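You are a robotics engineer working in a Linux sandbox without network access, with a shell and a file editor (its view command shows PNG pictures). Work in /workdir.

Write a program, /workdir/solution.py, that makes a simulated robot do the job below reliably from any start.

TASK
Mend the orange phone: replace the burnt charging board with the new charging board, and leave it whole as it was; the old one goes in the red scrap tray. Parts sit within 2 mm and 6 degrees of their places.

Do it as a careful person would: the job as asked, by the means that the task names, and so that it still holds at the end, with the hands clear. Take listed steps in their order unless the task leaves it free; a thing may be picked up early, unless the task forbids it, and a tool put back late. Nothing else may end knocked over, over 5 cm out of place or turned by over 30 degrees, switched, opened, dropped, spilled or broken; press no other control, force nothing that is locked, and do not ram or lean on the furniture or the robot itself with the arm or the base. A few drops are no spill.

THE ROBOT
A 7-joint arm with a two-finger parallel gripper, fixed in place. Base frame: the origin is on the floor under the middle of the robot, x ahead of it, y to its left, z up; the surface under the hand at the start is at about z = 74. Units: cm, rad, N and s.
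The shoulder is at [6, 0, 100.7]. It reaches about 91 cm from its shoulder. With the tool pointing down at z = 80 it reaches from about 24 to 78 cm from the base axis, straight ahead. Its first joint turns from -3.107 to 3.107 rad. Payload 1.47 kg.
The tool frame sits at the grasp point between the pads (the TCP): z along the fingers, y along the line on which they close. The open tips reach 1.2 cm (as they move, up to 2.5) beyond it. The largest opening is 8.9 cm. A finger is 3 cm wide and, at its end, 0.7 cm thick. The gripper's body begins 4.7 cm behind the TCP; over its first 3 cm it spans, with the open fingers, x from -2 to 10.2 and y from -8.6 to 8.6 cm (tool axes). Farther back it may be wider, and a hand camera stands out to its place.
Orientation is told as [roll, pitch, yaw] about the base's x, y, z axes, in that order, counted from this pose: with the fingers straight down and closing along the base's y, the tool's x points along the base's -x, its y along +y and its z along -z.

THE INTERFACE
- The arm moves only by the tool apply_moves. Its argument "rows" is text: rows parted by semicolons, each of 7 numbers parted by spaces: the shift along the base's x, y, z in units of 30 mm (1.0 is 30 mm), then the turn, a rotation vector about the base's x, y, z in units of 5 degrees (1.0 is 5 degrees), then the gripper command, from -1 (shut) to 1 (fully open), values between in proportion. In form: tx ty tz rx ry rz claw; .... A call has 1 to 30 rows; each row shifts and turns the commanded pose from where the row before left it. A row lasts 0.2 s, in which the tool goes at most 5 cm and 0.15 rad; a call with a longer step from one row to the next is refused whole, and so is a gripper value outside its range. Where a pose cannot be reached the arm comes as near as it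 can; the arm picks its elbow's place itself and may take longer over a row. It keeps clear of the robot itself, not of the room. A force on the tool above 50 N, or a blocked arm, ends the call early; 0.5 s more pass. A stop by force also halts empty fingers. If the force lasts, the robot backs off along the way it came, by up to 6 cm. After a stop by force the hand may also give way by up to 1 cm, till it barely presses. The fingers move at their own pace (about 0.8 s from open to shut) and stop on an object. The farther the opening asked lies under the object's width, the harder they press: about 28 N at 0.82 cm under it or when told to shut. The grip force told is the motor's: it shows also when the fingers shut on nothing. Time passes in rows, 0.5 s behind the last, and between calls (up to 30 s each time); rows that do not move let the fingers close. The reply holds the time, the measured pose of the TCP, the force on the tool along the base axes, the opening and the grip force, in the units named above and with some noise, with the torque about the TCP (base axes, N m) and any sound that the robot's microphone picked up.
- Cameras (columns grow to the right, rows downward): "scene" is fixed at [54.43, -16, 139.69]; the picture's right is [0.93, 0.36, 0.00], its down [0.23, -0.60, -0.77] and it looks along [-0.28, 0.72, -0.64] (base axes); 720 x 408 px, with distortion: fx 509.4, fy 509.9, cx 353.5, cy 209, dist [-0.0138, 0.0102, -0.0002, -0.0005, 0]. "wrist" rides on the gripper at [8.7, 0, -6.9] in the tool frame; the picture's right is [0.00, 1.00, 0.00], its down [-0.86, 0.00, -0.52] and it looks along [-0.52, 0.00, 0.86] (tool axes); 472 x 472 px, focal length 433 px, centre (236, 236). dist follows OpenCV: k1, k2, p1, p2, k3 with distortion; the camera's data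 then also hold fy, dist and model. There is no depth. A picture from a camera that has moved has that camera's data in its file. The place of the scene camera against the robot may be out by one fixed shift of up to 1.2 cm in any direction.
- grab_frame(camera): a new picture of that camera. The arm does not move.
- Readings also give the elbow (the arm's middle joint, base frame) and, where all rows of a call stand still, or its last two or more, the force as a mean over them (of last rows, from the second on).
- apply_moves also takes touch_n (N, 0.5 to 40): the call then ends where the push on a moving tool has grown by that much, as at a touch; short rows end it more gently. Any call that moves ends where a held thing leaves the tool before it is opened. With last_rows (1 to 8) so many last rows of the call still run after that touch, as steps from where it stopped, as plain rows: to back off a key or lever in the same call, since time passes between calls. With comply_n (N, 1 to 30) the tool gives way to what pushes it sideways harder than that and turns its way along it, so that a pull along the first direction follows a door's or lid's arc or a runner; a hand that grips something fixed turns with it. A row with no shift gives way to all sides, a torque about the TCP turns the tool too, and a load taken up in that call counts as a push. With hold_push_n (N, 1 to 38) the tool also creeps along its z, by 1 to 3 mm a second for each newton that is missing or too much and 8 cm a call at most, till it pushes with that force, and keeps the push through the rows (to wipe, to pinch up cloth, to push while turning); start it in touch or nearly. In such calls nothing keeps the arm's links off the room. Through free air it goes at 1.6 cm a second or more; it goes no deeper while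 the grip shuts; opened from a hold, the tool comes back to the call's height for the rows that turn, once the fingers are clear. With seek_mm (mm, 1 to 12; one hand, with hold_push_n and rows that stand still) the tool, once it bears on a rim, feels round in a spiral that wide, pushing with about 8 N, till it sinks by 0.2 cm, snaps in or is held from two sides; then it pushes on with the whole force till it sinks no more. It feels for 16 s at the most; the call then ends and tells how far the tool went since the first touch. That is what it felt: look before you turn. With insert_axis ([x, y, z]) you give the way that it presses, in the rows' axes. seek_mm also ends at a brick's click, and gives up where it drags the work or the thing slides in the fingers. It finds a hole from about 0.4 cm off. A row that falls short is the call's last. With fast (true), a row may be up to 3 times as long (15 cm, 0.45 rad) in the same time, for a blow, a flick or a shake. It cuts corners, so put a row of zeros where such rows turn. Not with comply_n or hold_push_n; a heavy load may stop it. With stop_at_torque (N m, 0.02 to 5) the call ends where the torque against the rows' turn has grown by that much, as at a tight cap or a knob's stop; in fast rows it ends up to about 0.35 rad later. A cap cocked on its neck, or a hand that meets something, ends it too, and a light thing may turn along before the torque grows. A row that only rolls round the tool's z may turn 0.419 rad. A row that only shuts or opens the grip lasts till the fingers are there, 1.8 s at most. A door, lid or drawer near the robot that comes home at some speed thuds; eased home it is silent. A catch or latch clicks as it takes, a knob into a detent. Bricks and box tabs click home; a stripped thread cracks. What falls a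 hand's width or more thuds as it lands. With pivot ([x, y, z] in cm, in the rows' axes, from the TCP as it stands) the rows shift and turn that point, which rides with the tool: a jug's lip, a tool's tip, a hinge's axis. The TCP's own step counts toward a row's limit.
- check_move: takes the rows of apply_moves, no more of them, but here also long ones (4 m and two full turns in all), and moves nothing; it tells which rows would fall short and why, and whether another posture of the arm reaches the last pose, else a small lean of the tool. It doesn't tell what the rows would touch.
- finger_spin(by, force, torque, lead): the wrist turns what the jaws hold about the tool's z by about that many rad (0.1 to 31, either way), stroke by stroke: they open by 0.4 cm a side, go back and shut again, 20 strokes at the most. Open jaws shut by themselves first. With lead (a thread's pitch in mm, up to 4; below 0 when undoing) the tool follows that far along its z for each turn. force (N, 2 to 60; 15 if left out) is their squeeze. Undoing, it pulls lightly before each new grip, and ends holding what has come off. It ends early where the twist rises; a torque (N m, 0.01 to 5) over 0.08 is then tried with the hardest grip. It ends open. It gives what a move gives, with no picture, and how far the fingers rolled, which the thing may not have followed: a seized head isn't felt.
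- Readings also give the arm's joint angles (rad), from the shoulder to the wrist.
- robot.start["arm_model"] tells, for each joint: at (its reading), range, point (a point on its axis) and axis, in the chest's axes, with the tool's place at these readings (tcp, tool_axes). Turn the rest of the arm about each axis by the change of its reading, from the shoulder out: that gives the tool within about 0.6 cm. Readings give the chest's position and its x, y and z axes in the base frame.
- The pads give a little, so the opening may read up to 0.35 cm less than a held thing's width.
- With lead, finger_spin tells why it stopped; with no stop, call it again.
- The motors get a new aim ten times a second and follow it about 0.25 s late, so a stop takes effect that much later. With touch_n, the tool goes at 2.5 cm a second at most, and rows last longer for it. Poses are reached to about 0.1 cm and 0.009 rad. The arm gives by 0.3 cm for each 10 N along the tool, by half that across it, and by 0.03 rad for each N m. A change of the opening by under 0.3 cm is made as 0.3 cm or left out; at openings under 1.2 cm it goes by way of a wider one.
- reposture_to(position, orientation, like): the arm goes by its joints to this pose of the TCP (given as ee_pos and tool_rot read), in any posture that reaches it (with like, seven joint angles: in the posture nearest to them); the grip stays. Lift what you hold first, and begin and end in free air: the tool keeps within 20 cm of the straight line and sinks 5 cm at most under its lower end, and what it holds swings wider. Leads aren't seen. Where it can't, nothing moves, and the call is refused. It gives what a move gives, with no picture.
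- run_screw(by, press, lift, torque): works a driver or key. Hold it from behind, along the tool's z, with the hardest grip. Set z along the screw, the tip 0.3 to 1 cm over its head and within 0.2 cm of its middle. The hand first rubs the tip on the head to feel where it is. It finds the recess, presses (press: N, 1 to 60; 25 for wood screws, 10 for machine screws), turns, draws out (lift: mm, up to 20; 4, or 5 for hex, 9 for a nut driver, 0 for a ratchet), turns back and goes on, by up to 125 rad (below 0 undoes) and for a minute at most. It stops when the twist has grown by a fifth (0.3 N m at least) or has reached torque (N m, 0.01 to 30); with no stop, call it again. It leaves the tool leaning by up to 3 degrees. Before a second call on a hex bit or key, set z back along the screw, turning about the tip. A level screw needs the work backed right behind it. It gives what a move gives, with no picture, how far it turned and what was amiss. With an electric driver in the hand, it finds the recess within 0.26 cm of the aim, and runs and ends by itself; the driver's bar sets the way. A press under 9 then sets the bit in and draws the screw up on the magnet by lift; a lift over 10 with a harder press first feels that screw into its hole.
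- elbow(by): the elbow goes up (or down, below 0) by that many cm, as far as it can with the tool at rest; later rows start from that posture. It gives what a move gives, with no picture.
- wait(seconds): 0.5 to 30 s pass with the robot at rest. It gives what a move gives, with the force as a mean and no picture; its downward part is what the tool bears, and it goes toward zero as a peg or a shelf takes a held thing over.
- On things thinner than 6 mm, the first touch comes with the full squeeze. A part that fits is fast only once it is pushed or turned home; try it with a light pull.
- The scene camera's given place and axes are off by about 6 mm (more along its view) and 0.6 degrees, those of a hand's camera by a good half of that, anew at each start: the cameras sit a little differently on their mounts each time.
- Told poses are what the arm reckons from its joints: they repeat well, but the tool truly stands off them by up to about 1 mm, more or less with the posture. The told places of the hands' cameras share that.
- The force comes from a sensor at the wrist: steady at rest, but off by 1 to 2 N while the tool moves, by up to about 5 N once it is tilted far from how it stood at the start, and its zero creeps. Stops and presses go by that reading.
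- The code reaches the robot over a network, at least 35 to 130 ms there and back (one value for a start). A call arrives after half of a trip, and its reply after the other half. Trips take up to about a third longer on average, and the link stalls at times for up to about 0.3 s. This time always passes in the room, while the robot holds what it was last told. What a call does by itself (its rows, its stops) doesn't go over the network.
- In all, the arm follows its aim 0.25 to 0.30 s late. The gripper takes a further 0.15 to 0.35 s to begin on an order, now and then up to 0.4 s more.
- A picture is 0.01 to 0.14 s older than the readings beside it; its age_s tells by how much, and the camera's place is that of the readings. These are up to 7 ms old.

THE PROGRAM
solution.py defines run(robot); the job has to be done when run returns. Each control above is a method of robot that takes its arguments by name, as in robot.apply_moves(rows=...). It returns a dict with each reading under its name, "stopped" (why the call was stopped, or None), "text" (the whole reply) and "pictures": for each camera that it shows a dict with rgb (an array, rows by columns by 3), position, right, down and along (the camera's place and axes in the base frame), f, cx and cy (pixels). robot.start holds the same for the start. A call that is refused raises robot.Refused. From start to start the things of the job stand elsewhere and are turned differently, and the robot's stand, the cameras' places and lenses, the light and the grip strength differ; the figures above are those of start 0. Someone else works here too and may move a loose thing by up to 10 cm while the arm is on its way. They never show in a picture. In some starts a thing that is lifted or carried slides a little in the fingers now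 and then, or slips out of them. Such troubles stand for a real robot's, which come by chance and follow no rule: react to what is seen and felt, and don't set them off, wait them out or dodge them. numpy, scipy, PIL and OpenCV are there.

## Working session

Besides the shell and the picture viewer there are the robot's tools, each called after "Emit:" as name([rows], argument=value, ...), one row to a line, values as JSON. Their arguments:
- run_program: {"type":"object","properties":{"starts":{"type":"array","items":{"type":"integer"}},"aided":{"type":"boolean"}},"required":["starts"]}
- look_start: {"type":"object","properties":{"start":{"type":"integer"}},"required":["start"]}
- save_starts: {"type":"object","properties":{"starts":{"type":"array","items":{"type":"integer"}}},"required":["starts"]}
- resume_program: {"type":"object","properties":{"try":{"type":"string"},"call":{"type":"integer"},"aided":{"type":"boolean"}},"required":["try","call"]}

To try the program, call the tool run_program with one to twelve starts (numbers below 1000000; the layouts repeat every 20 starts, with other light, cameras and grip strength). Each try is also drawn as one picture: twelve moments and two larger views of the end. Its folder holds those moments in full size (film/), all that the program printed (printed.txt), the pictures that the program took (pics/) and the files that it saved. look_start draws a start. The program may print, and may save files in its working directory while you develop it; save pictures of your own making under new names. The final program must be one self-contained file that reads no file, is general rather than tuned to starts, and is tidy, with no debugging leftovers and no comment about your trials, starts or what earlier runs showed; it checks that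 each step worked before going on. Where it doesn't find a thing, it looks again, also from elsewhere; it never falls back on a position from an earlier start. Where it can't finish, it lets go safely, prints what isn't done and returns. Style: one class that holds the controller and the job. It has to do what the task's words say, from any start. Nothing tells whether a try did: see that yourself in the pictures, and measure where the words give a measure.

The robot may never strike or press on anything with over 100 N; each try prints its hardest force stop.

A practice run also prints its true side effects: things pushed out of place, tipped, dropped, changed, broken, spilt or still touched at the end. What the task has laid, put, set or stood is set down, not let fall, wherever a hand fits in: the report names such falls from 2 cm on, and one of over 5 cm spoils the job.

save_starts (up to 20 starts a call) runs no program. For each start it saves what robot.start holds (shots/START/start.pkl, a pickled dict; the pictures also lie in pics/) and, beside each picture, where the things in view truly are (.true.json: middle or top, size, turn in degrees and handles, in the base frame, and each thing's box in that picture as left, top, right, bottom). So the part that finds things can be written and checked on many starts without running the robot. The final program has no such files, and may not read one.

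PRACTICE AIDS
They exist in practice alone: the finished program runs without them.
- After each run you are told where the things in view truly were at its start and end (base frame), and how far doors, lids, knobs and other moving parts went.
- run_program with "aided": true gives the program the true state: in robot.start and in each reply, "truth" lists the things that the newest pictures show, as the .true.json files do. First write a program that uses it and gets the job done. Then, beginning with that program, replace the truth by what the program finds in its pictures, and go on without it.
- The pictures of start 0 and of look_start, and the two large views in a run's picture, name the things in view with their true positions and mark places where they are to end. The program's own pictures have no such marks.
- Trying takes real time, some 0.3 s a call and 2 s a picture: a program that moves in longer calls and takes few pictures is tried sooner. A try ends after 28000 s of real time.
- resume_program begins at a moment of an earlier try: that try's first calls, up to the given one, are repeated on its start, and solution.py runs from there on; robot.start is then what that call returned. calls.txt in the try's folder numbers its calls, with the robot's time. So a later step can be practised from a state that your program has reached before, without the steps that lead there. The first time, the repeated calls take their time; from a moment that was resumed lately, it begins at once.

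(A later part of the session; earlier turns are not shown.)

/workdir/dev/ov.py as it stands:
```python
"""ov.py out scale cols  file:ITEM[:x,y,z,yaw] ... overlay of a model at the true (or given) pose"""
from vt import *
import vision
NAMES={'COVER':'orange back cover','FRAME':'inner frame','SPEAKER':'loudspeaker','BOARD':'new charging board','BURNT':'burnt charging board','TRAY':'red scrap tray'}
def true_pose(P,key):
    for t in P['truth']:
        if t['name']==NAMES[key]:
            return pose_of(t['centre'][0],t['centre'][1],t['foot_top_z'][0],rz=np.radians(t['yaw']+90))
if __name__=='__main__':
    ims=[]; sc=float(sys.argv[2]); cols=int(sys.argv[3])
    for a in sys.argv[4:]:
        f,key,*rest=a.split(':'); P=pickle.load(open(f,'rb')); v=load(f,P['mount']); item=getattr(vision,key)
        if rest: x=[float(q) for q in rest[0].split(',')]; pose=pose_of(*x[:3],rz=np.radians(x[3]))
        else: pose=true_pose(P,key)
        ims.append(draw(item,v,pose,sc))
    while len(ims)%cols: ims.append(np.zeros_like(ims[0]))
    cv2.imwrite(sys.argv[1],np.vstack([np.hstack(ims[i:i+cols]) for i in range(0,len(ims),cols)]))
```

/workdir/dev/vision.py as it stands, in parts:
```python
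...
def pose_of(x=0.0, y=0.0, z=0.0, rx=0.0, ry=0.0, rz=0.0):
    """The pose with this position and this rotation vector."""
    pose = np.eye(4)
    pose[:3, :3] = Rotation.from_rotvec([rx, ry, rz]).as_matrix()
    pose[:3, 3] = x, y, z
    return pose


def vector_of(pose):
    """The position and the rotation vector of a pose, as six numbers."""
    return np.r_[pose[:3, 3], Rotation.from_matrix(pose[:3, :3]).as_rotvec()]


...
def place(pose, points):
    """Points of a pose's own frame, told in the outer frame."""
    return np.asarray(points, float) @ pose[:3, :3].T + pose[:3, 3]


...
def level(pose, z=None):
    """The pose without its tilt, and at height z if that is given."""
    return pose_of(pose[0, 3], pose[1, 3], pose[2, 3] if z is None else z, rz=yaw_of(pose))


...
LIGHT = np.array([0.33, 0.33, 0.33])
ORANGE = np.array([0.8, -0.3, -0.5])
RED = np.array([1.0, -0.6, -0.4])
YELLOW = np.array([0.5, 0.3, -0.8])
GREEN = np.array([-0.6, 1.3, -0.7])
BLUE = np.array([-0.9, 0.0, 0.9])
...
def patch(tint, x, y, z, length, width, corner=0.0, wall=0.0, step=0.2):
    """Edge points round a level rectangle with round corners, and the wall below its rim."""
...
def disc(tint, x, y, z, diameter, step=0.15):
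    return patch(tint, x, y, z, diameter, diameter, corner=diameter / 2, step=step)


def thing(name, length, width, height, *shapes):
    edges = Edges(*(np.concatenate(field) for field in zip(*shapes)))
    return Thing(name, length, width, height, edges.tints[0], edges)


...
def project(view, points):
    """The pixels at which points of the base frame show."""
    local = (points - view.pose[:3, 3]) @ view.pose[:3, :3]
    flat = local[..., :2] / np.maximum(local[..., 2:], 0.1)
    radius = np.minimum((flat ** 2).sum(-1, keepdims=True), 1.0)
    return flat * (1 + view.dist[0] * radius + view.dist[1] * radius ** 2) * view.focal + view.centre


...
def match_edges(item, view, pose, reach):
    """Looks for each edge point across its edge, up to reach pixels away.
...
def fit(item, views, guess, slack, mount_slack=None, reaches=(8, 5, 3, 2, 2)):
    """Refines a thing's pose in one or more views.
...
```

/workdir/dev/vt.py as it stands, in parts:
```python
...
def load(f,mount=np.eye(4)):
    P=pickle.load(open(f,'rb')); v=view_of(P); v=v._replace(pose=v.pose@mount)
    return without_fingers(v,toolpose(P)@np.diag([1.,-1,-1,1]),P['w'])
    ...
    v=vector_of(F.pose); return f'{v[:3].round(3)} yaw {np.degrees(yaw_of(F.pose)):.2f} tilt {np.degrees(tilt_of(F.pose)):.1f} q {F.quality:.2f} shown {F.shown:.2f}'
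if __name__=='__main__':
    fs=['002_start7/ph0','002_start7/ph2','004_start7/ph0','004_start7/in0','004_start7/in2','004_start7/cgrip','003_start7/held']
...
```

Emit:
run_program(starts=[0,1,2,3,4,5], aided=true)

```text
start 0: the program ran to its end; ended at 277 s after 176 calls; force stops 0; side effects: mend scrap was pushed out of place; picture: runs/018_start0/film.png
truly, at the start (base frame, cm): new charging board middle [54.0, 29.5, 75.3], turned 39.0 degrees; inner frame middle [41.0, 39.6, 77.0], turned -45.0 degrees; orange back cover middle [41.0, 39.6, 77.1], turned -45.0 degrees; mend scrap top [25.1, 61.9, 74.4], turned -42.0 degrees; phone leaflet middle [54.8, 56.6, 87.3], turned -48.0 degrees; red scrap tray middle [25.1, 61.9, 75.2], turned -42.0 degrees; ribbed parts rest middle [57.8, 24.8, 74.5], turned -51.0 degrees
truly, at the end (base frame, cm): new charging board middle [54.0, 29.5, 75.3], turned 39.0 degrees; loudspeaker middle [32.8, 31.6, 74.2], turned -45.0 degrees; white battery middle [22.0, 48.2, 74.6], turned -45.0 degrees; inner frame middle [22.5, 48.7, 74.5], turned -45.0 degrees; orange back cover middle [32.6, 46.8, 74.5], turned -45.0 degrees; burnt charging board middle [27.0, 70.0, 74.6], turned 80.0 degrees; mend scrap top [27.0, 71.8, 74.4], turned -43.0 degrees; red scrap tray middle [27.0, 71.8, 75.2], turned -43.0 degrees; phone leaflet middle [54.8, 56.6, 87.3], turned -48.0 degrees
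n 1.00
157 PIC measure<locate<pick<scrap
   fit measure<locate<pick<scrap burnt charging board: [23.53 50.06 74.16] yaw -135.8 tilt 0.0 q 0.40 shown 1.00 
   fit measure<locate<pick<scrap burnt charging board: [23.59 50.11 74.02] yaw -135.6 tilt 0.0 q 0.40 shown 1.00 
159 PIC measure<locate<pick<scrap
161 PIC measure<locate<pick<scrap
   fit measure<locate<pick<scrap burnt charging board: [23.17 49.93 74.71] yaw -134.9 tilt 5.1 q 0.40 shown 1.00 
163 PIC sightings<locate<pick<scrap
   best burnt charging board: [23.65 52.69 74.30] yaw -46.1 tilt 0.0 q 0.44 shown 0.83
165 PIC measure<locate<pick<scrap
   fit measure<locate<pick<scrap burnt charging board: [23.38 52.88 73.93] yaw -45.9 tilt 0.0 q 0.33 shown 1.00 
   fit measure<locate<pick<scrap burnt charging board: [23.41 52.83 74.02] yaw -45.8 tilt 0.0 q 0.30 shown 1.00 
167 PIC sightings<locate<pick<scrap
   best burnt charging board: [24.78 66.31 74.16] yaw -108.9 tilt 0.0 q 0.40 shown 0.95
169 PIC measure<locate<pick<scrap
   fit measure<locate<pick<scrap burnt charging board: [24.74 66.04 74.08] yaw -111.8 tilt 0.0 q 0.25 shown 1.00 
   fit measure<locate<pick<scrap burnt charging board: [24.73 66.01 74.02] yaw -112.0 tilt 0.0 q 0.26 shown 1.00 
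171 PIC sightings<locate<pick<scrap
   best burnt charging board: [26.52 67.32 74.50] yaw 169.9 tilt 0.0 q 0.76 shown 1.00
173 PIC measure<locate<pick<scrap
   fit measure<locate<pick<scrap burnt charging board: [26.57 67.32 74.34] yaw 170.2 tilt 0.0 q 0.66 shown 1.00 
   fit measure<locate<pick<scrap burnt charging board: [26.52 67.32 74.42] yaw 170.2 tilt 0.0 q 0.65 shown 1.00 
175 PIC pick<scrap
        TRUE burnt charging board [27.0, 70.1, 74.6] 81.0 0 [74.4, 74.7]
        TRUE red scrap tray [27.0, 72.0, 75.2] -43.0 0 [74.0, 76.5]
   fit pick<scrap burnt charging board: [26.50 67.40 74.42] yaw 174.3 tilt 0.0 q 0.14 shown 1.00 
Traceback (most recent call last):
  File "solution.py", line 781, in run
    try: r.job.mend()
         ~~~~~~~~~~^^
  File "solution.py", line 721, in mend
    self.scrap()
    ~~~~~~~~~~^^
  File "solution.py", line 675, in scrap
    self.persist(BURNT, action)
    ~~~~~~~~~~~~^^^^^^^^^^^^^^^
  File "solution.py", line 653, in persist
    return action()
  File "solution.py", line 670, in action
    self.pick(BURNT)
    ~~~~~~~~~^^^^^^^
  File "solution.py", line 623, in pick
    raise Trouble(f"the {part.name} can't be gripped")
<run_path>.Trouble: the burnt charging board can't be gripped
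END table 74.01924498803344 calls 176

start 1: the program ran to its end; ended at 295 s after 229 calls; force stops 0; side effects: none; picture: runs/018_start1/film.png
truly, at the start (base frame, cm): new charging board middle [44.1, -5.6, 75.3], turned 19.0 degrees; orange back cover middle [47.0, 4.0, 77.1], turned -90.0 degrees; mend scrap top [51.5, 31.0, 74.4], turned -87.0 degrees; ribbed parts rest middle [46.1, -11.3, 74.5], turned -71.0 degrees; phone leaflet middle [70.7, 2.0, 87.3], turned -93.0 degrees
truly, at the end (base frame, cm): inner frame middle [47.0, 4.0, 77.0], turned -90.0 degrees; orange back cover middle [47.0, 4.0, 77.1], turned -90.0 degrees; burnt charging board middle [51.6, 30.9, 74.6], turned 93.0 degrees; mend scrap top [51.5, 31.0, 74.4], turned -87.0 degrees; ribbed parts rest middle [46.1, -11.3, 74.5], turned -71.0 degrees; phone leaflet middle [70.7, 2.0, 87.3], turned -93.0 degrees; red scrap tray middle [51.5, 31.0, 75.2], turned -87.0 degrees
n
   fit pick<clip_on back cover: [45.98 15.01 73.94] yaw -1.0 tilt 0.0 q 0.98 shown 1.00 
205 t271 lower<pick<clip_on [46.0, 15.0, 76.21] tip 74.50 F [-0.2, 0.4, 0.2] w 7.49 ff 0.1 q7 0.6  
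206 t272 set_fingers<pick<clip_on [45.99, 15.0, 76.22] tip 74.12 F [-0.1, 0.4, 0.4] w 5.95 ff 24.0 q7 0.6  
207 PIC check_grip<pick<clip_on
   fit check_grip<pick<clip_on back cover: [45.93 15.00 73.95] yaw -1.2 tilt 0.0 q 0.94 shown 0.65 
208 t276 lift<pick<clip_on [45.95, 15.03, 80.33] tip 78.23 F [-0.6, 0.1, 0.1] w 5.95 ff 24.5 q7 0.5  
209 PIC check_grip<pick<clip_on
        TRUE orange back cover [46.1, 15.0, 78.7] -91.0 0 [78.1, 79.2]
   fit check_grip<pick<clip_on back cover: [45.93 15.00 78.05] yaw -1.2 tilt 0.0 q 0.94 shown 0.66 
213 PIC check_grip<clip_on
        TRUE orange back cover [47.0, 4.0, 78.4] -90.0 0 [77.8, 78.9]
   fit check_grip<clip_on back cover: [46.93 3.98 77.78] yaw -0.6 tilt 0.0 q 0.87 shown 0.66 
215 t281 lower<clip_on [46.98, 4.03, 79.6] tip 77.50 F [-1.2, -0.2, 2.6] w 5.95 ff 24.4 q7 0.2  
216 t284 lower<clip_on [46.94, 4.07, 78.91] tip 76.81 F [-0.4, 0.1, 0.5] w 5.95 ff 24.4 q7 0.2  TOUCH
217 t285 clip_on [46.94, 4.07, 78.91] tip 76.81 F [-1.2, 0.1, 2.5] w 5.95 ff 24.0 q7 0.2  
218 t286 clip_on [46.95, 4.07, 78.9] tip 76.80 F [-3.3, -0.2, 7.5] w 5.95 ff 24.4 q7 0.2  
219 t286 clip_on [46.94, 4.06, 78.9] tip 76.80 F [-0.4, 0.1, 7.9] w 5.95 ff 23.8 q7 0.2  
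220 t287 clip_on [46.95, 4.06, 78.89] tip 76.79 F [-2.1, -0.1, 12.3] w 5.95 ff 24.7 q7 0.2  
221 t288 clip_on [46.95, 4.06, 78.89] tip 76.79 F [-3.4, -0.1, 14.8] w 5.95 ff 24.5 q7 0.2  
222 t289 clip_on [46.93, 4.06, 78.88] tip 76.78 F [-1.1, 0.4, 16.9] w 5.95 ff 24.6 q7 0.2  
223 t290 clip_on [46.93, 4.05, 78.87] tip 76.77 F [-2.0, 0.3, 19.4] w 5.95 ff 24.5 q7 0.2  
224 t291 clip_on [46.91, 4.06, 78.76] tip 76.66 F [-2.5, -1.2, 21.7] w 5.95 ff 24.5 q7 0.2 snap 
225 t292 clip_on [46.92, 4.05, 78.77] tip 76.67 F [-1.0, 0.1, 0.1] w 5.95 ff 24.5 q7 0.2  
226 t293 set_fingers<release<clip_on [46.94, 4.05, 78.77] tip 77.06 F [-0.3, 0.4, 0.1] w 7.49 ff 0.2 q7 0.2  
227 t294 release<clip_on [46.97, 4.02, 80.56] tip 78.85 F [-0.2, 0.1, -0.3] w 7.49 ff 0.1 q7 0.2  
229 PIC measure<locate<clip_on
        TRUE orange back cover [47.0, 4.0, 77.1] -90.0 0 [76.6, 77.6]
   fit measure<locate<clip_on back cover: [46.87 3.99 76.44] yaw -0.5 tilt 0.0 q 0.90 shown 1.00 
   fit measure<locate<clip_on back cover: [46.90 3.99 76.51] yaw -0.5 tilt 0.0 q 0.90 shown 1.00 
END table 73.97452393989266 calls 229

start 2: the program ran to its end; ended at 298 s after 232 calls; force stops 0; side effects: none; picture: runs/018_start2/film.png
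truly, at the start (base frame, cm): new charging board middle [38.3, 26.9, 75.3], turned 14.0 degrees; orange back cover middle [37.5, 43.1, 77.1], turned -45.0 degrees; mend scrap top [21.6, 65.4, 74.4], turned -42.0 degrees; red scrap tray middle [21.6, 65.4, 75.2], turned -42.0 degrees
truly, at the end (base frame, cm): inner frame middle [37.5, 43.1, 77.0], turned -45.0 degrees; orange back cover middle [37.5, 43.1, 77.1], turned -45.0 degrees; phone leaflet middle [47.0, 64.7, 87.3], turned -42.0 degrees; ribbed parts rest middle [39.8, 21.0, 74.5], turned -76.0 degrees; red scrap tray middle [21.8, 65.3, 75.2], turned -43.0 degrees
yaw 45.1 tilt 0.0 q 1.00 shown 1.00 
   fit measure<locate<pick<clip_on back cover: [29.15 50.26 74.01] yaw 45.2 tilt 0.0 q 0.91 shown 1.00 
207 PIC pick<clip_on
   fit pick<clip_on back cover: [29.16 50.24 73.98] yaw 45.0 tilt 0.0 q 0.99 shown 1.00 
208 t273 lower<pick<clip_on [29.16, 50.27, 76.36] tip 74.65 F [-0.1, -0.1, -0.1] w 7.48 ff 0.0 q7 0.4  
210 t275 set_fingers<pick<clip_on [29.14, 50.25, 76.3] tip 74.20 F [-0.3, 0.0, 0.0] w 5.96 ff 23.4 q7 0.4  
211 PIC check_grip<pick<clip_on
   fit check_grip<pick<clip_on back cover: [29.13 50.25 74.00] yaw 45.0 tilt 0.0 q 0.85 shown 0.67 
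212 t278 lift<pick<clip_on [29.08, 50.26, 80.48] tip 78.38 F [-0.5, 0.1, -0.2] w 5.96 ff 23.9 q7 0.4  
213 PIC check_grip<pick<clip_on
        TRUE orange back cover [29.0, 50.3, 78.7] -45.0 0 [78.2, 79.3]
   fit check_grip<pick<clip_on back cover: [29.08 50.24 78.17] yaw 45.1 tilt 0.0 q 0.93 shown 0.67 
217 PIC check_grip<clip_on
        TRUE orange back cover [37.4, 43.1, 78.5] -45.0 0 [77.9, 79.0]
   fit check_grip<clip_on back cover: [37.52 43.08 77.93] yaw 45.1 tilt 0.1 q 0.86 shown 0.67 
220 t285 lower<clip_on [37.55, 43.14, 79.67] tip 77.57 F [-0.2, -0.2, -0.1] w 5.96 ff 23.8 q7 0.2  
221 t287 lower<clip_on [37.55, 43.15, 78.97] tip 76.87 F [-1.4, -1.6, 4.2] w 5.96 ff 23.6 q7 0.2  
222 t288 clip_on [37.54, 43.15, 78.96] tip 76.86 F [-1.0, -2.0, 7.0] w 5.96 ff 23.7 q7 0.2  
223 t289 clip_on [37.54, 43.15, 78.96] tip 76.86 F [-0.2, -0.1, 7.3] w 5.96 ff 22.9 q7 0.2  
224 t290 clip_on [37.54, 43.15, 78.96] tip 76.86 F [-1.5, -1.8, 11.0] w 5.96 ff 23.2 q7 0.2  
225 t291 clip_on [37.53, 43.15, 78.95] tip 76.85 F [-0.6, -1.6, 12.0] w 5.96 ff 23.6 q7 0.2  
226 t291 clip_on [37.53, 43.15, 78.94] tip 76.84 F [-1.9, -1.9, 14.9] w 5.96 ff 24.4 q7 0.2  
227 t292 clip_on [37.53, 43.1, 78.85] tip 76.75 F [-0.7, -1.3, 14.5] w 5.96 ff 23.6 q7 0.2 snap 
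228 t293 clip_on [37.53, 43.1, 78.85] tip 76.75 F [-2.8, -4.0, 5.3] w 5.96 ff 23.3 q7 0.2  
229 t295 set_fingers<release<clip_on [37.53, 43.1, 78.85] tip 77.14 F [-0.2, -0.3, 0.1] w 7.48 ff 0.1 q7 0.2  
230 t296 release<clip_on [37.48, 43.15, 80.65] tip 78.94 F [-0.4, -0.3, -0.3] w 7.48 ff 0.1 q7 0.2  
232 PIC measure<locate<clip_on
        TRUE orange back cover [37.5, 43.1, 77.1] -45.0 0 [76.6, 77.6]
   fit measure<locate<clip_on back cover: [37.53 43.09 76.46] yaw 45.2 tilt 0.0 q 0.98 shown 1.00 
   fit measure<locate<clip_on back cover: [37.54 43.11 76.56] yaw 45.2 tilt 0.0 q 0.93 shown 1.00 
END table 74.02248675727088 calls 232

start 3: the program ran to its end; ended at 306 s after 249 calls; force stops 0; side effects: none; picture: runs/018_start3/film.png
truly, at the start (base frame, cm): new charging board middle [33.0, 26.8, 75.3], turned 54.0 degrees; inner frame middle [30.4, 43.1, 77.0], turned -45.0 degrees; orange back cover middle [30.4, 43.1, 77.1], turned -45.0 degrees; mend scrap top [14.5, 65.4, 74.4], turned -42.0 degrees; phone leaflet middle [45.0, 59.1, 87.3], turned -47.0 degrees; ribbed parts rest middle [37.9, 23.3, 74.5], turned -36.0 degrees
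truly, at the end (base frame, cm): inner frame middle [30.4, 43.1, 77.0], turned -45.0 degrees; orange back cover middle [30.4, 43.1, 77.1], turned -45.0 degrees; phone leaflet middle [45.0, 59.1, 87.3], turned -47.0 degrees; ribbed parts rest middle [37.9, 23.3, 74.5], turned -36.0 degrees
0.25 73.98] yaw 45.7 tilt 0.0 q 0.88 shown 1.00 
218 PIC pick<clip_on
   fit pick<clip_on back cover: [21.83 50.18 73.97] yaw 45.3 tilt 0.0 q 0.70 shown 1.00 
219 t276 lower<pick<clip_on [21.76, 50.24, 76.3] tip 74.59 F [0.2, 0.1, -0.6] w 7.48 ff 0.0 q7 0.7  
221 t278 set_fingers<pick<clip_on [21.86, 50.3, 76.29] tip 74.19 F [0.1, -0.2, -0.6] w 5.96 ff 24.6 q7 0.7  
222 PIC check_grip<pick<clip_on
   fit check_grip<pick<clip_on back cover: [21.75 50.26 73.97] yaw 45.7 tilt 0.0 q 0.91 shown 0.67 
223 t282 lift<pick<clip_on [21.78, 50.25, 80.45] tip 78.35 F [0.4, 0.2, -0.5] w 5.96 ff 24.3 q7 0.7  
224 PIC check_grip<pick<clip_on
        TRUE orange back cover [21.8, 50.3, 78.7] -44.0 0 [78.2, 79.2]
   fit check_grip<pick<clip_on back cover: [21.71 50.25 78.13] yaw 45.7 tilt 0.0 q 0.69 shown 0.67 
228 PIC check_grip<clip_on
        TRUE orange back cover [30.5, 43.2, 78.5] -45.0 0 [77.9, 79.0]
   fit check_grip<clip_on back cover: [30.42 43.15 77.90] yaw 45.4 tilt 0.0 q 0.83 shown 0.67 
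236 t293 lower<clip_on [30.45, 43.14, 79.71] tip 77.61 F [-0.7, -0.1, 2.7] w 5.96 ff 24.7 q7 0.4  
237 t296 lower<clip_on [30.42, 43.14, 78.98] tip 76.88 F [-0.2, 0.2, -0.1] w 5.96 ff 24.0 q7 0.4  TOUCH
238 t296 clip_on [30.42, 43.15, 78.98] tip 76.88 F [-0.7, -0.5, 1.7] w 5.96 ff 24.2 q7 0.4  
239 t297 clip_on [30.42, 43.16, 78.97] tip 76.87 F [-1.2, -0.5, 5.5] w 5.96 ff 24.7 q7 0.4  
240 t298 clip_on [30.41, 43.16, 78.97] tip 76.87 F [-0.4, -1.2, 7.2] w 5.96 ff 24.1 q7 0.4  
241 t299 clip_on [30.4, 43.17, 78.96] tip 76.86 F [-0.7, -1.4, 10.0] w 5.96 ff 24.3 q7 0.4  
242 t300 clip_on [30.4, 43.17, 78.96] tip 76.86 F [-1.0, -2.0, 12.5] w 5.96 ff 24.3 q7 0.4  
243 t300 clip_on [30.4, 43.17, 78.95] tip 76.85 F [-1.3, -2.3, 15.8] w 5.96 ff 24.2 q7 0.4  
244 t301 clip_on [30.37, 43.11, 78.85] tip 76.75 F [-0.2, -0.9, 14.8] w 5.96 ff 24.0 q7 0.4 snap 
245 t302 clip_on [30.38, 43.11, 78.86] tip 76.76 F [-1.1, -1.8, 1.6] w 5.96 ff 23.5 q7 0.4  
246 t303 set_fingers<release<clip_on [30.38, 43.11, 78.85] tip 77.14 F [-0.3, -0.3, -0.2] w 7.48 ff 0.0 q7 0.4  
247 t304 release<clip_on [30.4, 43.1, 80.59] tip 78.88 F [0.2, -0.2, -0.3] w 7.48 ff 0.0 q7 0.4  
249 PIC measure<locate<clip_on
        TRUE orange back cover [30.4, 43.1, 77.1] -45.0 0 [76.6, 77.6]
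   fit measure<locate<clip_on back cover: [30.32 43.12 76.46] yaw 45.1 tilt 0.0 q 0.82 shown 1.00 
   fit measure<locate<clip_on back cover: [30.33 43.13 76.54] yaw 45.1 tilt 0.0 q 0.76 shown 1.00 
END table 74.00004834275663 calls 249

start 4: the program ran to its end; ended at 279 s after 220 calls; force stops 0; side effects: none; picture: runs/018_start4/film.png
truly, at the start (base frame, cm): new charging board middle [34.3, 23.6, 75.3], turned 28.0 degrees; orange back cover middle [33.9, 39.6, 77.1], turned -45.0 degrees; ribbed parts rest middle [37.1, 18.3, 74.5], turned -62.0 degrees
truly, at the end (base frame, cm): inner frame middle [33.9, 39.6, 77.0], turned -45.0 degrees; orange back cover middle [33.9, 39.6, 77.1], turned -45.0 degrees; burnt charging board middle [17.8, 61.9, 74.6], turned 137.0 degrees; phone leaflet middle [49.8, 54.0, 87.3], turned -45.0 degrees; ribbed parts rest middle [37.1, 18.3, 74.5], turned -62.0 degrees; red scrap tray middle [18.0, 61.9, 75.2], turned -42.0 degrees
5.96 ff 23.6 q7 0.4  
194 PIC check_grip<pick<clip_on
        TRUE orange back cover [25.4, 46.7, 74.5] -45.0 0 [74.0, 75.1]
   fit check_grip<pick<clip_on back cover: [25.35 46.70 73.97] yaw 45.2 tilt 0.0 q 0.91 shown 0.65 
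195 t256 lift<pick<clip_on [25.34, 46.63, 80.48] tip 78.38 F [0.3, -0.1, -0.4] w 5.96 ff 24.2 q7 0.4  
196 PIC check_grip<pick<clip_on
        TRUE orange back cover [25.4, 46.7, 78.8] -45.0 0 [78.2, 79.3]
   fit check_grip<pick<clip_on back cover: [25.32 46.73 78.20] yaw 45.2 tilt 0.1 q 0.72 shown 0.65 
200 PIC check_grip<clip_on
        TRUE orange back cover [34.0, 39.5, 78.6] -45.0 0 [78.1, 79.1]
   fit check_grip<clip_on back cover: [33.90 39.49 78.01] yaw 45.2 tilt 0.0 q 0.79 shown 0.65 
204 t263 lower<clip_on [33.91, 39.56, 79.49] tip 77.38 F [0.3, 1.3, 0.5] w 5.92 ff 24.8 q7 0.2  
205 t266 lower<clip_on [33.95, 39.58, 78.94] tip 76.83 F [-0.4, 0.3, 0.6] w 5.92 ff 24.4 q7 0.2  TOUCH
206 t267 clip_on [33.95, 39.57, 78.94] tip 76.83 F [-0.8, 1.9, 2.1] w 5.92 ff 24.1 q7 0.2  
207 t268 clip_on [33.96, 39.59, 78.93] tip 76.82 F [-0.2, 0.0, 5.6] w 5.92 ff 24.6 q7 0.2  
208 t268 clip_on [33.96, 39.59, 78.93] tip 76.82 F [-1.2, -1.1, 7.7] w 5.92 ff 24.8 q7 0.2  
209 t269 clip_on [33.96, 39.59, 78.92] tip 76.81 F [-1.9, -2.8, 12.0] w 5.92 ff 24.3 q7 0.2  
210 t270 clip_on [33.96, 39.59, 78.92] tip 76.81 F [-1.3, -0.9, 12.5] w 5.92 ff 24.1 q7 0.2  
211 t271 clip_on [33.95, 39.59, 78.92] tip 76.82 F [-0.9, -1.9, 15.7] w 5.96 ff 24.4 q7 0.2  
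212 t272 clip_on [33.95, 39.59, 78.91] tip 76.80 F [0.3, 0.0, 16.2] w 5.92 ff 24.6 q7 0.2  
213 t273 clip_on [33.95, 39.59, 78.9] tip 76.80 F [-2.8, -3.0, 21.2] w 5.96 ff 24.5 q7 0.2  
214 t274 clip_on [33.94, 39.59, 78.9] tip 76.79 F [-0.4, -1.8, 21.7] w 5.92 ff 24.6 q7 0.2  
215 t274 clip_on [33.92, 39.56, 78.78] tip 76.67 F [-1.1, -1.3, 22.9] w 5.92 ff 24.6 q7 0.2 snap 
216 t275 clip_on [33.92, 39.56, 78.78] tip 76.67 F [-0.4, 3.3, -1.3] w 5.92 ff 24.4 q7 0.2  
217 t276 set_fingers<release<clip_on [33.94, 39.46, 78.79] tip 77.08 F [0.1, 0.3, -0.2] w 7.48 ff 0.1 q7 0.2  
218 t277 release<clip_on [33.86, 39.53, 80.53] tip 78.82 F [0.0, 0.0, -0.3] w 7.48 ff 0.1 q7 0.2  
220 PIC measure<locate<clip_on
        TRUE orange back cover [33.9, 39.6, 77.1] -45.0 0 [76.6, 77.6]
   fit measure<locate<clip_on back cover: [33.87 39.58 76.44] yaw 45.1 tilt 0.0 q 0.90 shown 1.00 
   fit measure<locate<clip_on back cover: [33.89 39.60 76.53] yaw 45.1 tilt 0.0 q 0.83 shown 1.00 
END table 73.99607876391275 calls 220

start 5: the program ran to its end; ended at 262 s after 211 calls; force stops 0; side effects: none; picture: runs/018_start5/film.png
truly, at the start (base frame, cm): new charging board middle [46.3, 22.3, 75.3], turned 43.0 degrees; inner frame middle [41.0, 32.5, 77.0], turned -45.0 degrees; orange back cover middle [41.0, 32.5, 77.1], turned -45.0 degrees; mend scrap top [25.1, 54.8, 74.4], turned -42.0 degrees; phone leaflet middle [60.3, 44.1, 87.3], turned -36.0 degrees; ribbed parts rest middle [50.4, 18.0, 74.5], turned -47.0 degrees; red scrap tray middle [25.1, 54.8, 75.2], turned -42.0 degrees
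truly, at the end (base frame, cm): inner frame middle [41.0, 32.5, 77.0], turned -45.0 degrees; orange back cover middle [41.0, 32.5, 77.1], turned -45.0 degrees; burnt charging board middle [25.0, 54.8, 74.6], turned 137.0 degrees; ribbed parts rest middle [50.4, 18.0, 74.5], turned -47.0 degrees; phone leaflet middle [60.3, 44.1, 87.3], turned -36.0 degrees; red scrap tray middle [25.1, 54.8, 75.2], turned -42.0 degrees
ack cover: [32.63 39.63 73.97] yaw 44.3 tilt 0.0 q 0.86 shown 1.00 
185 t237 lower<pick<clip_on [32.63, 39.64, 76.33] tip 74.62 F [0.3, -0.2, 0.1] w 7.48 ff 0.1 q7 0.4  
187 t239 set_fingers<pick<clip_on [32.64, 39.64, 76.29] tip 74.19 F [-0.2, 0.3, 0.5] w 5.97 ff 24.1 q7 0.4  
188 PIC check_grip<pick<clip_on
   fit check_grip<pick<clip_on back cover: [32.61 39.64 73.98] yaw 44.1 tilt 0.0 q 0.68 shown 0.63 
189 t243 lift<pick<clip_on [32.69, 39.61, 80.43] tip 78.33 F [0.2, 0.1, -0.3] w 5.97 ff 24.5 q7 0.4  
190 PIC check_grip<pick<clip_on
        TRUE orange back cover [32.7, 39.6, 78.7] -45.0 0 [78.2, 79.2]
   fit check_grip<pick<clip_on back cover: [32.66 39.64 78.12] yaw 44.1 tilt 0.0 q 0.74 shown 0.64 
194 PIC check_grip<clip_on
        TRUE orange back cover [41.1, 32.5, 78.5] -45.0 0 [77.9, 79.0]
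   fit check_grip<clip_on back cover: [41.04 32.41 77.90] yaw 44.7 tilt 0.0 q 0.72 shown 0.63 
197 t249 lower<clip_on [41.06, 32.52, 79.65] tip 77.55 F [-0.5, -0.3, 2.6] w 5.97 ff 24.3 q7 0.1  
198 t251 lower<clip_on [41.03, 32.51, 78.96] tip 76.86 F [0.3, 0.5, 0.2] w 5.97 ff 24.8 q7 0.1  TOUCH
199 t252 clip_on [41.03, 32.51, 78.95] tip 76.85 F [-0.3, -0.2, 2.5] w 5.97 ff 24.1 q7 0.1  
200 t253 clip_on [41.04, 32.51, 78.95] tip 76.85 F [-2.0, -1.5, 6.9] w 5.97 ff 24.1 q7 0.1  
201 t254 clip_on [41.04, 32.51, 78.95] tip 76.85 F [-1.0, -1.2, 8.0] w 5.97 ff 24.2 q7 0.1  
202 t254 clip_on [41.04, 32.51, 78.94] tip 76.84 F [-2.7, -1.2, 12.0] w 5.97 ff 24.0 q7 0.1  
203 t255 clip_on [41.03, 32.5, 78.94] tip 76.84 F [-0.5, 0.2, 11.9] w 5.97 ff 24.7 q7 0.1  
204 t256 clip_on [41.03, 32.51, 78.93] tip 76.83 F [-1.5, -2.8, 16.6] w 5.97 ff 24.4 q7 0.1  
205 t257 clip_on [41.02, 32.5, 78.93] tip 76.83 F [-0.9, -1.0, 17.4] w 5.97 ff 24.3 q7 0.1  
206 t258 clip_on [40.99, 32.51, 78.84] tip 76.74 F [-1.8, -2.2, 20.0] w 5.97 ff 24.8 q7 0.1 snap 
207 t258 clip_on [40.99, 32.51, 78.85] tip 76.75 F [1.3, 1.4, -1.0] w 5.97 ff 25.0 q7 0.1  
208 t260 set_fingers<release<clip_on [41.0, 32.52, 78.85] tip 77.14 F [0.2, 0.3, -0.1] w 7.48 ff 0.1 q7 0.1  
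209 t261 release<clip_on [40.96, 32.47, 80.57] tip 78.86 F [-0.2, 0.0, -0.7] w 7.48 ff 0.1 q7 0.1  
211 PIC measure<locate<clip_on
        TRUE orange back cover [41.0, 32.5, 77.1] -45.0 0 [76.6, 77.6]
   fit measure<locate<clip_on back cover: [41.00 32.46 76.47] yaw 44.8 tilt 0.0 q 0.98 shown 1.00 
   fit measure<locate<clip_on back cover: [41.01 32.48 76.54] yaw 44.8 tilt 0.0 q 0.99 shown 1.00 
END table 74.00924498803343 calls 211
```

```bash
cd /workdir; grep -n "scrap\|TRUE red\|TRUE burnt" runs/018_start0/printed.txt | cut -d: -f2- | cut -c1-175 | head -75
```

```text
        TRUE red scrap tray [25.1, 61.9, 75.2] -42.0 0 [74.0, 76.5]
        TRUE burnt charging board [37.8, 36.4, 76.8] -45.0 0 [76.6, 77.0]
        TRUE burnt charging board [37.7, 36.4, 76.8] -45.0 0 [76.6, 77.0]
73 PIC sightings<locate<scrap
   best scrap tray: [25.19 61.88 74.23] yaw 47.5 tilt 0.0 q 0.99 shown 1.00
75 PIC measure<locate<scrap
   fit measure<locate<scrap scrap tray: [25.03 61.80 74.10] yaw 47.5 tilt 0.0 q 0.96 shown 1.00 
   fit measure<locate<scrap scrap tray: [25.05 61.85 74.03] yaw 47.4 tilt 0.0 q 0.93 shown 1.00 
77 PIC measure<locate<pick<scrap
   fit measure<locate<pick<scrap burnt charging board: [37.73 36.36 76.65] yaw 44.4 tilt 0.0 q 0.76 shown 1.00 
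   fit measure<locate<pick<scrap burnt charging board: [37.74 36.37 76.67] yaw 44.4 tilt 0.0 q 0.76 shown 1.00 
81 PIC pick<scrap
   fit pick<scrap burnt charging board: [37.70 36.36 76.67] yaw 44.2 tilt 0.0 q 0.64 shown 1.00 
82 t114 lower<pick<scrap [37.74, 36.44, 78.94] tip 76.74 F [0.1, 0.1, 0.1] w 5.41 ff 0.1 q7 0.2  
83 t115 set_fingers<pick<scrap [37.78, 36.44, 79.0] tip 76.67 F [0.8, -1.0, 2.2] w 4.6 ff 23.0 q7 0.2  
84 PIC check_grip<pick<scrap
   fit check_grip<pick<scrap burnt charging board: [37.74 36.36 76.67] yaw 44.1 tilt 0.0 q 0.73 shown 0.84 
85 t117 lift<pick<scrap [37.69, 36.42, 80.42] tip 78.09 F [0.1, -0.3, -0.1] w 4.6 ff 23.0 q7 0.2  
86 PIC check_grip<pick<scrap
        TRUE burnt charging board [37.7, 36.4, 78.2] -45.0 0 [78.0, 78.4]
   fit check_grip<pick<scrap burnt charging board: [37.64 36.35 78.09] yaw 44.1 tilt 0.0 q 0.69 shown 0.83 
87 t123 travel<scrap [25.64, 60.66, 80.43] tip 78.00 F [0.3, 0.1, -0.1] w 3.68 ff 0.0 q7 -2.2  stopped in row 24: the held thing left the tool; the commanded pose is now the m
88 t124 set_fingers<release<scrap [25.62, 60.65, 80.43] tip 78.23 F [0.2, -0.1, 0.2] w 5.41 ff 0.1 q7 -2.2  
89 t125 release<scrap [25.62, 60.62, 81.42] tip 79.22 F [0.4, 0.3, 0.2] w 5.41 ff 0.0 q7 -2.2  
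91 PIC measure<locate<scrap
        TRUE burnt charging board [25.2, 60.2, 74.6] 81.0 0 [74.4, 74.7]
   fit measure<locate<scrap scrap tray: [25.03 61.84 74.12] yaw 47.5 tilt 0.0 q 0.99 shown 1.00 
   fit measure<locate<scrap scrap tray: [25.05 61.91 74.03] yaw 47.5 tilt 0.0 q 0.83 shown 1.00 
93 PIC measure<locate<pick<scrap
   fit measure<locate<pick<scrap burnt charging board: [25.64 60.80 73.96] yaw -143.4 tilt 0.0 q 0.14 shown 1.00 
   fit measure<locate<pick<scrap burnt charging board: [25.69 60.68 74.02] yaw -156.4 tilt 0.0 q 0.16 shown 1.00 
95 PIC sightings<locate<pick<scrap
97 PIC sightings<locate<pick<scrap
99 PIC measure<locate<pick<scrap
   fit measure<locate<pick<scrap burnt charging board: [25.21 60.22 74.39] yaw 170.9 tilt 0.0 q 0.68 shown 1.00 
   fit measure<locate<pick<scrap burnt charging board: [25.19 60.22 74.42] yaw 170.9 tilt 0.0 q 0.67 shown 1.00 
101 PIC pick<scrap
        TRUE burnt charging board [25.6, 62.8, 74.6] 82.0 0 [74.4, 74.7]
        TRUE red scrap tray [25.5, 64.5, 75.2] -42.0 0 [74.0, 76.5]
   fit pick<scrap burnt charging board: [25.23 60.32 74.42] yaw 170.0 tilt 0.0 q 0.13 shown 1.00 
104 PIC measure<locate<pick<scrap
        TRUE burnt charging board [25.6, 62.6, 74.6] 81.0 0 [74.4, 74.7]
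        TRUE red scrap tray [25.5, 64.3, 75.2] -42.0 0 [74.0, 76.5]
   fit measure<locate<pick<scrap burnt charging board: [25.10 59.93 74.38] yaw 168.2 tilt 0.0 q 0.14 shown 1.00 
   fit measure<locate<pick<scrap burnt charging board: [25.15 59.91 74.42] yaw 169.8 tilt 0.0 q 0.16 shown 1.00 
106 PIC sightings<locate<pick<scrap
108 PIC measure<locate<pick<scrap
   fit measure<locate<pick<scrap burnt charging board: [23.67 49.92 74.20] yaw -135.6 tilt 0.0 q 0.36 shown 1.00 
   fit measure<locate<pick<scrap burnt charging board: [23.74 50.00 74.02] yaw -135.7 tilt 0.0 q 0.37 shown 1.00 
110 PIC measure<locate<pick<scrap
112 PIC measure<locate<pick<scrap
   fit measure<locate<pick<scrap burnt charging board: [23.53 49.73 74.47] yaw -135.6 tilt 13.3 q 0.35 shown 1.00 
114 PIC sightings<locate<pick<scrap
116 PIC sightings<locate<pick<scrap
118 PIC measure<locate<pick<scrap
   fit measure<locate<pick<scrap burnt charging board: [18.64 45.51 74.41] yaw 45.0 tilt 0.0 q 0.32 shown 1.00 
   fit measure<locate<pick<scrap burnt charging board: [18.64 45.52 74.42] yaw 45.0 tilt 0.0 q 0.32 shown 1.00 
120 PIC measure<locate<pick<scrap
122 PIC measure<locate<pick<scrap
   fit measure<locate<pick<scrap burnt charging board: [18.57 45.49 74.19] yaw 41.9 tilt 5.8 q 0.29 shown 1.00 
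124 PIC sightings<locate<pick<scrap
126 PIC measure<locate<pick<scrap
   fit measure<locate<pick<scrap burnt charging board: [25.64 62.61 74.33] yaw 170.9 tilt 0.0 q 0.69 shown 1.00 
   fit measure<locate<pick<scrap burnt charging board: [25.59 62.61 74.42] yaw 170.9 tilt 0.0 q 0.69 shown 1.00 
128 PIC pick<scrap
        TRUE burnt charging board [25.9, 64.5, 74.6] 81.0 0 [74.4, 74.7]
        TRUE red scrap tray [25.9, 66.4, 75.2] -42.0 0 [74.0, 76.5]
   fit pick<scrap burnt charging board: [25.49 62.68 74.42] yaw 171.0 tilt 0.0 q 0.17 shown 1.00 
131 PIC measure<locate<pick<scrap
        TRUE burnt charging board [26.0, 64.8, 74.6] 81.0 0 [74.4, 74.7]
        TRUE red scrap tray [25.9, 66.6, 75.2] -42.0 0 [74.0, 76.5]
   fit measure<locate<pick<scrap burnt charging board: [25.57 62.65 74.35] yaw 168.3 tilt 0.0 q 0.15 shown 1.00 
   fit measure<locate<pick<scrap burnt charging board: [25.53 62.65 74.42] yaw 168.3 tilt 0.0 q 0.16 shown 1.00 
133 PIC sightings<locate<pick<scrap
135 PIC measure<locate<pick<scrap
```

View /workdir/runs/018_start0/film.png

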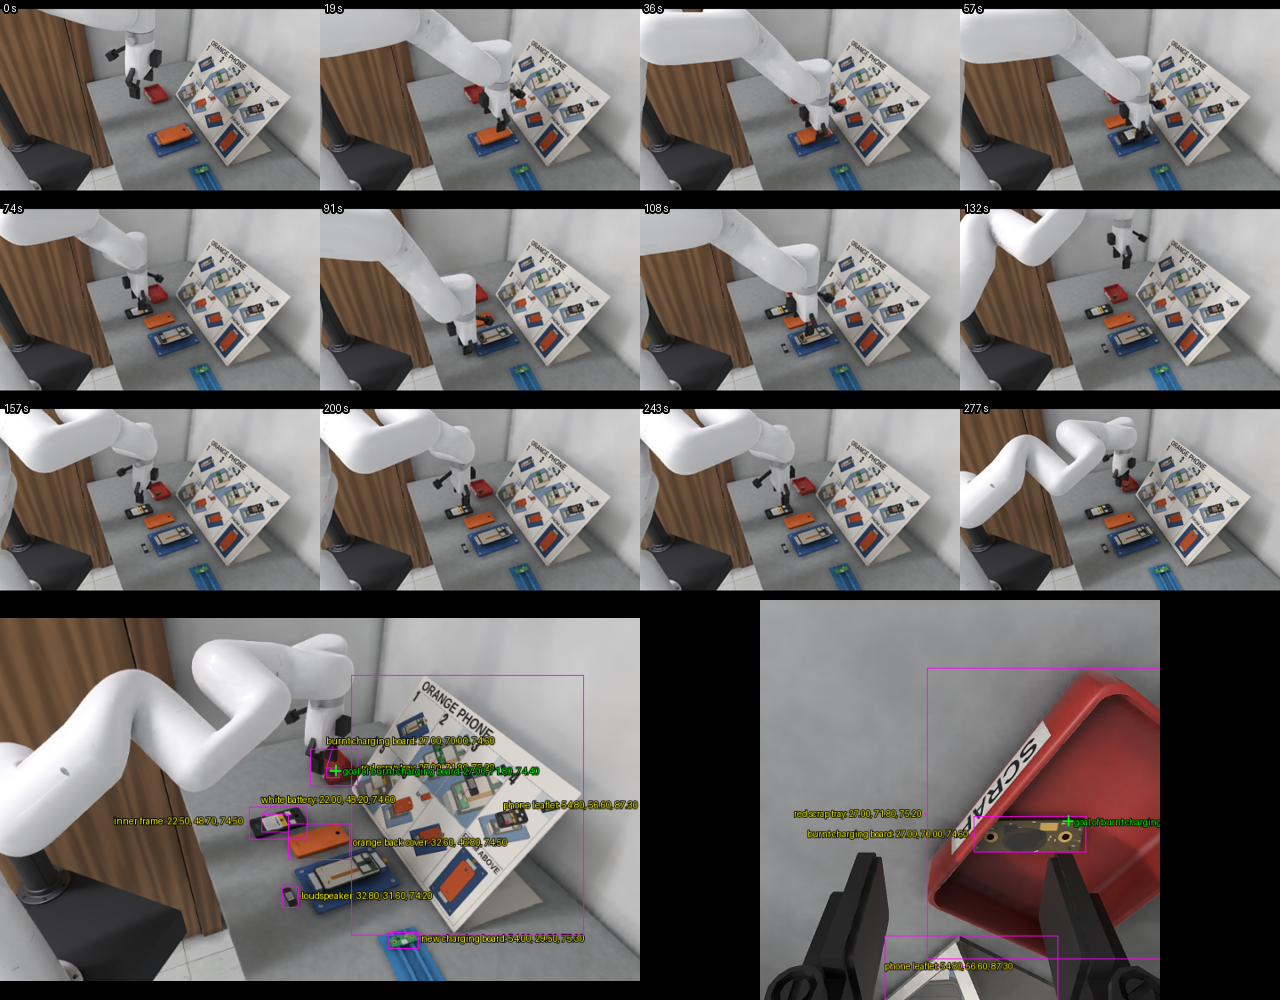

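```bash
cd /workdir && cat > dev/bundle.py <<'E'
import sys,pickle,glob; sys.path.insert(0,'dev')
from vt import *
from ov import NAMES,true_pose
import vision
from scipy.optimize import least_squares
def cover(p): return [patch(ORANGE,p['cx'],0,p['cz'],p['cl'],p['cw'],corner=p['cc'],wall=p['cwall'],step=0.35),
    disc(-ORANGE,p['hx'],0,1.08,p['hd']),disc(-ORANGE,p['fx'],p['fy'],1.08,p['fd'])]
def jig(p): return [patch(BLUE,0,0,p['jz'],p['jl'],p['jw'],corner=0.1,wall=p['jwall'],step=0.6),
    *(disc(-BLUE,x*p['sx'],y*p['sy'],p['sz'],p['sd']) for x in(-1,1) for y in(-1,1))]
def mk(key,p):
    if key=='COVER': return thing('c',11.9,5.9,1.08,*cover(p))
    if key=='PHONE':
        c=mk('COVER',p).edges
        return thing('p',16.8,10.8,3.63,c._replace(points=c.points+(0,0,2.55)),*jig(p))
    if key=='FRAME': return thing('f',11.6,5.6,.93,patch(-LIGHT,0,0,p['z'],p['l'],p['w'],corner=p['c'],wall=p['wall'],step=0.6),
        *(patch(LIGHT,p['sx'],y*p['sy'],p['sz'],p['sl'],p['sw'],step=0.25) for y in(-1,1)),
        patch(LIGHT,p['bx'],0,p['bz'],p['bl'],p['bw'],step=0.5),patch(YELLOW,p['yx'],0,p['bz'],p['yl'],p['yw'],step=0.3))
    if key=='SPEAKER': return thing('s',1.56,4.2,.36,patch(-LIGHT,0,0,p['z'],p['l'],p['w'],wall=p['wall']),patch(LIGHT,0,0,p['gz'],p['gl'],p['gw'],step=.15),
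        *(disc(-LIGHT,0,y*p['hy'],p['hz'],p['hd'],step=.1) for y in(-1,1)))
    if key=='BOARD': return thing('b',1.7,4.6,.32,patch(GREEN,0,0,p['z'],p['l'],p['w'],wall=p['wall'],step=.25),patch(LIGHT,p['px'],0,p['pz'],p['pl'],p['pw'],step=.15),
        patch(YELLOW+LIGHT,p['gx'],p['gy'],p['hz'],p['gl'],p['gw'],step=.15),patch(-GREEN,p['kx'],p['ky'],p['hz'],p['kl'],p['kw']),
        *(disc(YELLOW+LIGHT,0,y*1.6,p['hz'],p['rd']) for y in(-1,1)),*(disc(-LIGHT,0,y*1.6,p['hz'],p['hd']) for y in(-1,1)))
    if key=='TRAY': return thing('t',8,11,2.5,patch(RED,0,0,p['z'],p['l'],p['w'],corner=p['c'],wall=p['wall'],step=.4))
P0={'PHONE':dict(cx=0,cz=1.04,cl=11.9,cw=5.9,cc=.85,cwall=1.0,hx=4.33,hd=.98,fx=4.33,fy=-1.1,fd=.3,jz=.77,jl=16.8,jw=10.8,jwall=.74,sx=7.4,sy=4.4,sz=.84,sd=.82),
 'FRAME':dict(z=.9,l=11.6,w=5.6,c=.7,wall=.88,sx=2.8,sy=1.5,sz=.94,sl=1.2,sw=1.3,bx=-.8,bz=.93,bl=4.75,bw=4.15,yx=.97,yl=1.1,yw=4.0),
 'SPEAKER':dict(z=.36,l=1.56,w=4.2,wall=.36,gz=.36,gl=1.22,gw=1.8,hy=1.6,hz=.36,hd=.38),
 'BOARD':dict(z=.32,l=1.7,w=4.6,wall=.32,px=-.425,pz=.33,pl=.85,pw=1.0,gx=.5,gy=-.82,gl=.4,gw=.73,kx=.34,ky=.78,kl=.48,kw=.52,rd=.6,hd=.32,hz=.32),
 'TRAY':dict(z=2.45,l=7.87,w=10.87,c=.7,wall=2.35)}
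def solve(keys,p,obs,poses,mounts,free_mount):
    """obs: (key,view,pose id,run)"""
    names=list(p); x0=np.array([p[n] for n in names]); x=x0.copy(); runs=list(mounts); pid=list(poses)
    for reach in (4,3,2,2):
        p=dict(zip(names,x)); items={k:mk(k,p) for k in keys}
        dI={k:[mk(k,{**p,n:p[n]+1e-5}).edges for n in names] for k in keys}
        N=len(names)+3*len(pid)+6*len(runs); H=np.zeros((N,N)); g=np.zeros(N); tot=[]
        for k,v0,i,r in obs:
            v=v0._replace(pose=v0.pose@mounts[r]); T=poses[i]; E=items[k].edges
            pts,px,ac,found,ins=match_edges(items[k],v,T,reach); facing=pts[:,2]<E.points[:,2]-1e-9
            f=lambda v,T,q:((project(v,place(T,q))-px)*ac).sum(1)
            m=f(v,T,pts); J=np.zeros((len(m),N))
            for j,e in enumerate(dI[k]):
                if len(e.points)==len(pts): J[:,j]=(f(v,T,e.points-np.outer(e.walls*facing,[0,0,1]))-m)/1e-5
            o=len(names)+3*pid.index(i)
            for j,a in enumerate((0,1,5)): J[:,o+j]=(f(v,T@pose_of(*1e-5*np.eye(6)[a]),pts)-m)/1e-5
            if free_mount:
                o=len(names)+3*len(pid)+6*runs.index(r)
                for j in range(6): J[:,o+j]=(f(v._replace(pose=v.pose@pose_of(*1e-6*np.eye(6)[j])),T,pts)-m)/1e-6
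            w=found/(1+(m/(0.3*reach))**2); H+=J.T*w@J; g+=J.T*w@m; tot+=list(np.abs(m[found]))
        pr=np.r_[np.full(len(names),400.),np.full(N-len(names),1.)]; g[:len(names)]+=400*(x-x0)
        d=-np.linalg.solve(H+np.diag(pr),g); x+=d[:len(names)]
        for j,i in enumerate(pid): e=d[len(names)+3*j:][:3]; poses[i]=poses[i]@pose_of(e[0],e[1],rz=e[2])
        for j,r in enumerate(runs): mounts[r]=mounts[r]@pose_of(*d[len(names)+3*len(pid)+6*j:][:6])
        print('  median miss %.3f'%np.median(tot),len(obs),'views')
    print(keys,{n:round(float(a),3) for n,a in zip(names,x)})
if __name__=='__main__':
    runs=[r for a in sys.argv[1:] for r in sorted(glob.glob(a))]
    D={r:[(f,pickle.load(open(f,'rb'))) for f in sorted(glob.glob(r+'/p*.pkl'))] for r in runs}
    mounts={r:D[r][-1][1]['mount'] for r in runs}; jigs={r:D[r][-1][1]['jig'] for r in runs}
    obs=[]; poses={}
    for r in runs:
        poses[r]=jigs[r]
        for f,P in D[r][:8]:
            if P['who'].startswith(('survey','measure','pick')): obs.append(('PHONE',load(f),r,r))
    def others(key):
        out=[]
        for r in runs:
            for f,P in D[r]:
                T=true_pose(P,key) if P['truth'] else None
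                if T is None or not P['who'].startswith(('measure','pick','sight')) or P['held']: continue
                z=T[2,3]-74; lev=min((0,1.1,.4,2.55,2.65,2.97),key=lambda l:abs(l-z))
                if key in('COVER','FRAME') and z>2: lev=2.55
                if key=='BOARD' and z>2: lev=2.65
                if abs(lev-z)>.07: continue
                v=load(f); F=fit(getattr(vision,key),[v._replace(pose=v.pose@mounts[r])],level(T,jigs[r][2,3]+lev),(1,1,0,0,0,.1))
                if F.quality>.55 and F.shown>.6: poses[f+key]=F.pose; out.append((key,v,f+key,r))
        return out
    old=dict(mounts); o2=obs+others('COVER')
    solve(['PHONE','COVER'],P0['PHONE'],o2,{i:poses[i] for _,_,i,_ in o2},mounts,True)
    for r in runs: print(r,vector_of(old[r]).round(3),vector_of(mounts[r]).round(3))
    for key in('FRAME','SPEAKER','BOARD','TRAY'):
        o=others(key); solve([key],P0[key],o,{i:poses[i] for _,_,i,_ in o},dict(mounts),False)
E
time python3 dev/bundle.py 'runs/018_*' runs/015_start7
```

```text
  median miss 0.537 97 views
  median miss 0.246 97 views
  median miss 0.230 97 views
  median miss 0.225 97 views
['PHONE', 'COVER'] {'cx': 0.008, 'cz': 1.007, 'cl': 11.855, 'cw': 5.872, 'cc': 0.842, 'cwall': 0.982, 'hx': 4.3, 'hd': 0.948, 'fx': 4.297, 'fy': -1.098, 'fd': 0.261, 'jz': 0.75, 'jl': 16.899, 'jw': 10.918, 'jwall': 0.36, 'sx': 7.395, 'sy': 4.397, 'sz': 0.895, 'sd': 0.816}
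runs/018_start0 [-0.21  -0.207 -0.451 -0.004  0.003  0.003] [-0.264 -0.213 -0.445 -0.005  0.006 -0.004]
runs/018_start1 [-0.26   0.109 -0.117  0.005 -0.004  0.003] [-0.185  0.124 -0.112  0.006 -0.008  0.014]
runs/018_start2 [-0.101 -0.111 -0.375 -0.006 -0.002 -0.001] [-0.119 -0.136 -0.37  -0.007 -0.001 -0.004]
runs/018_start3 [ 0.146  0.076 -0.389  0.004  0.004  0.001] [ 0.143 -0.016 -0.401 -0.     0.004 -0.005]
runs/018_start4 [-0.306  0.024  0.123  0.002  0.001  0.001] [-0.265  0.057  0.11   0.003 -0.001 -0.   ]
runs/018_start5 [ 0.057  0.209  0.982 -0.003 -0.004 -0.002] [ 0.015  0.204  0.977 -0.004 -0.002 -0.008]
runs/015_start7 [ 0.14  -0.484 -0.11  -0.006 -0.     0.004] [ 0.269 -0.448 -0.124 -0.006 -0.007  0.017]
  median miss 0.366 66 views
  median miss 0.219 66 views
  median miss 0.213 66 views
  median miss 0.209 66 views
['FRAME'] {'z': 0.852, 'l': 11.54, 'w': 5.547, 'c': 0.705, 'wall': 0.841, 'sx': 2.82, 'sy': 1.508, 'sz': 0.885, 'sl': 1.223, 'sw': 1.322, 'bx': -0.796, 'bz': 0.867, 'bl': 4.75, 'bw': 4.149, 'yx': 0.961, 'yl': 1.091, 'yw': 4.004}
  median miss 0.255 63 views
  median miss 0.194 63 views
  median miss 0.186 63 views
  median miss 0.176 63 views
['SPEAKER'] {'z': 0.313, 'l': 1.606, 'w': 4.217, 'wall': 0.273, 'gz': 0.347, 'gl': 1.222, 'gw': 1.82, 'hy': 1.601, 'hz': 0.348, 'hd': 0.377}
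  median miss 0.373 42 views
  median miss 0.243 42 views
  median miss 0.235 42 views
  median miss 0.229 42 views
['BOARD'] {'z': 0.294, 'l': 1.648, 'w': 4.586, 'wall': 0.338, 'px': -0.426, 'pz': 0.281, 'pl': 0.857, 'pw': 1.012, 'gx': 0.527, 'gy': -0.823, 'gl': 0.411, 'gw': 0.74, 'kx': 0.378, 'ky': 0.777, 'kl': 0.499, 'kw': 0.556, 'rd': 0.593, 'hd': 0.301, 'hz': 0.288}
  median miss 0.425 37 views
  median miss 0.262 37 views
  median miss 0.181 37 views
  median miss 0.162 37 views
['TRAY'] {'z': 2.406, 'l': 7.974, 'w': 11.0, 'c': 0.796, 'wall': 2.184}
real	0m8.497s
user	0m9.471s
sys	0m1.461s
```

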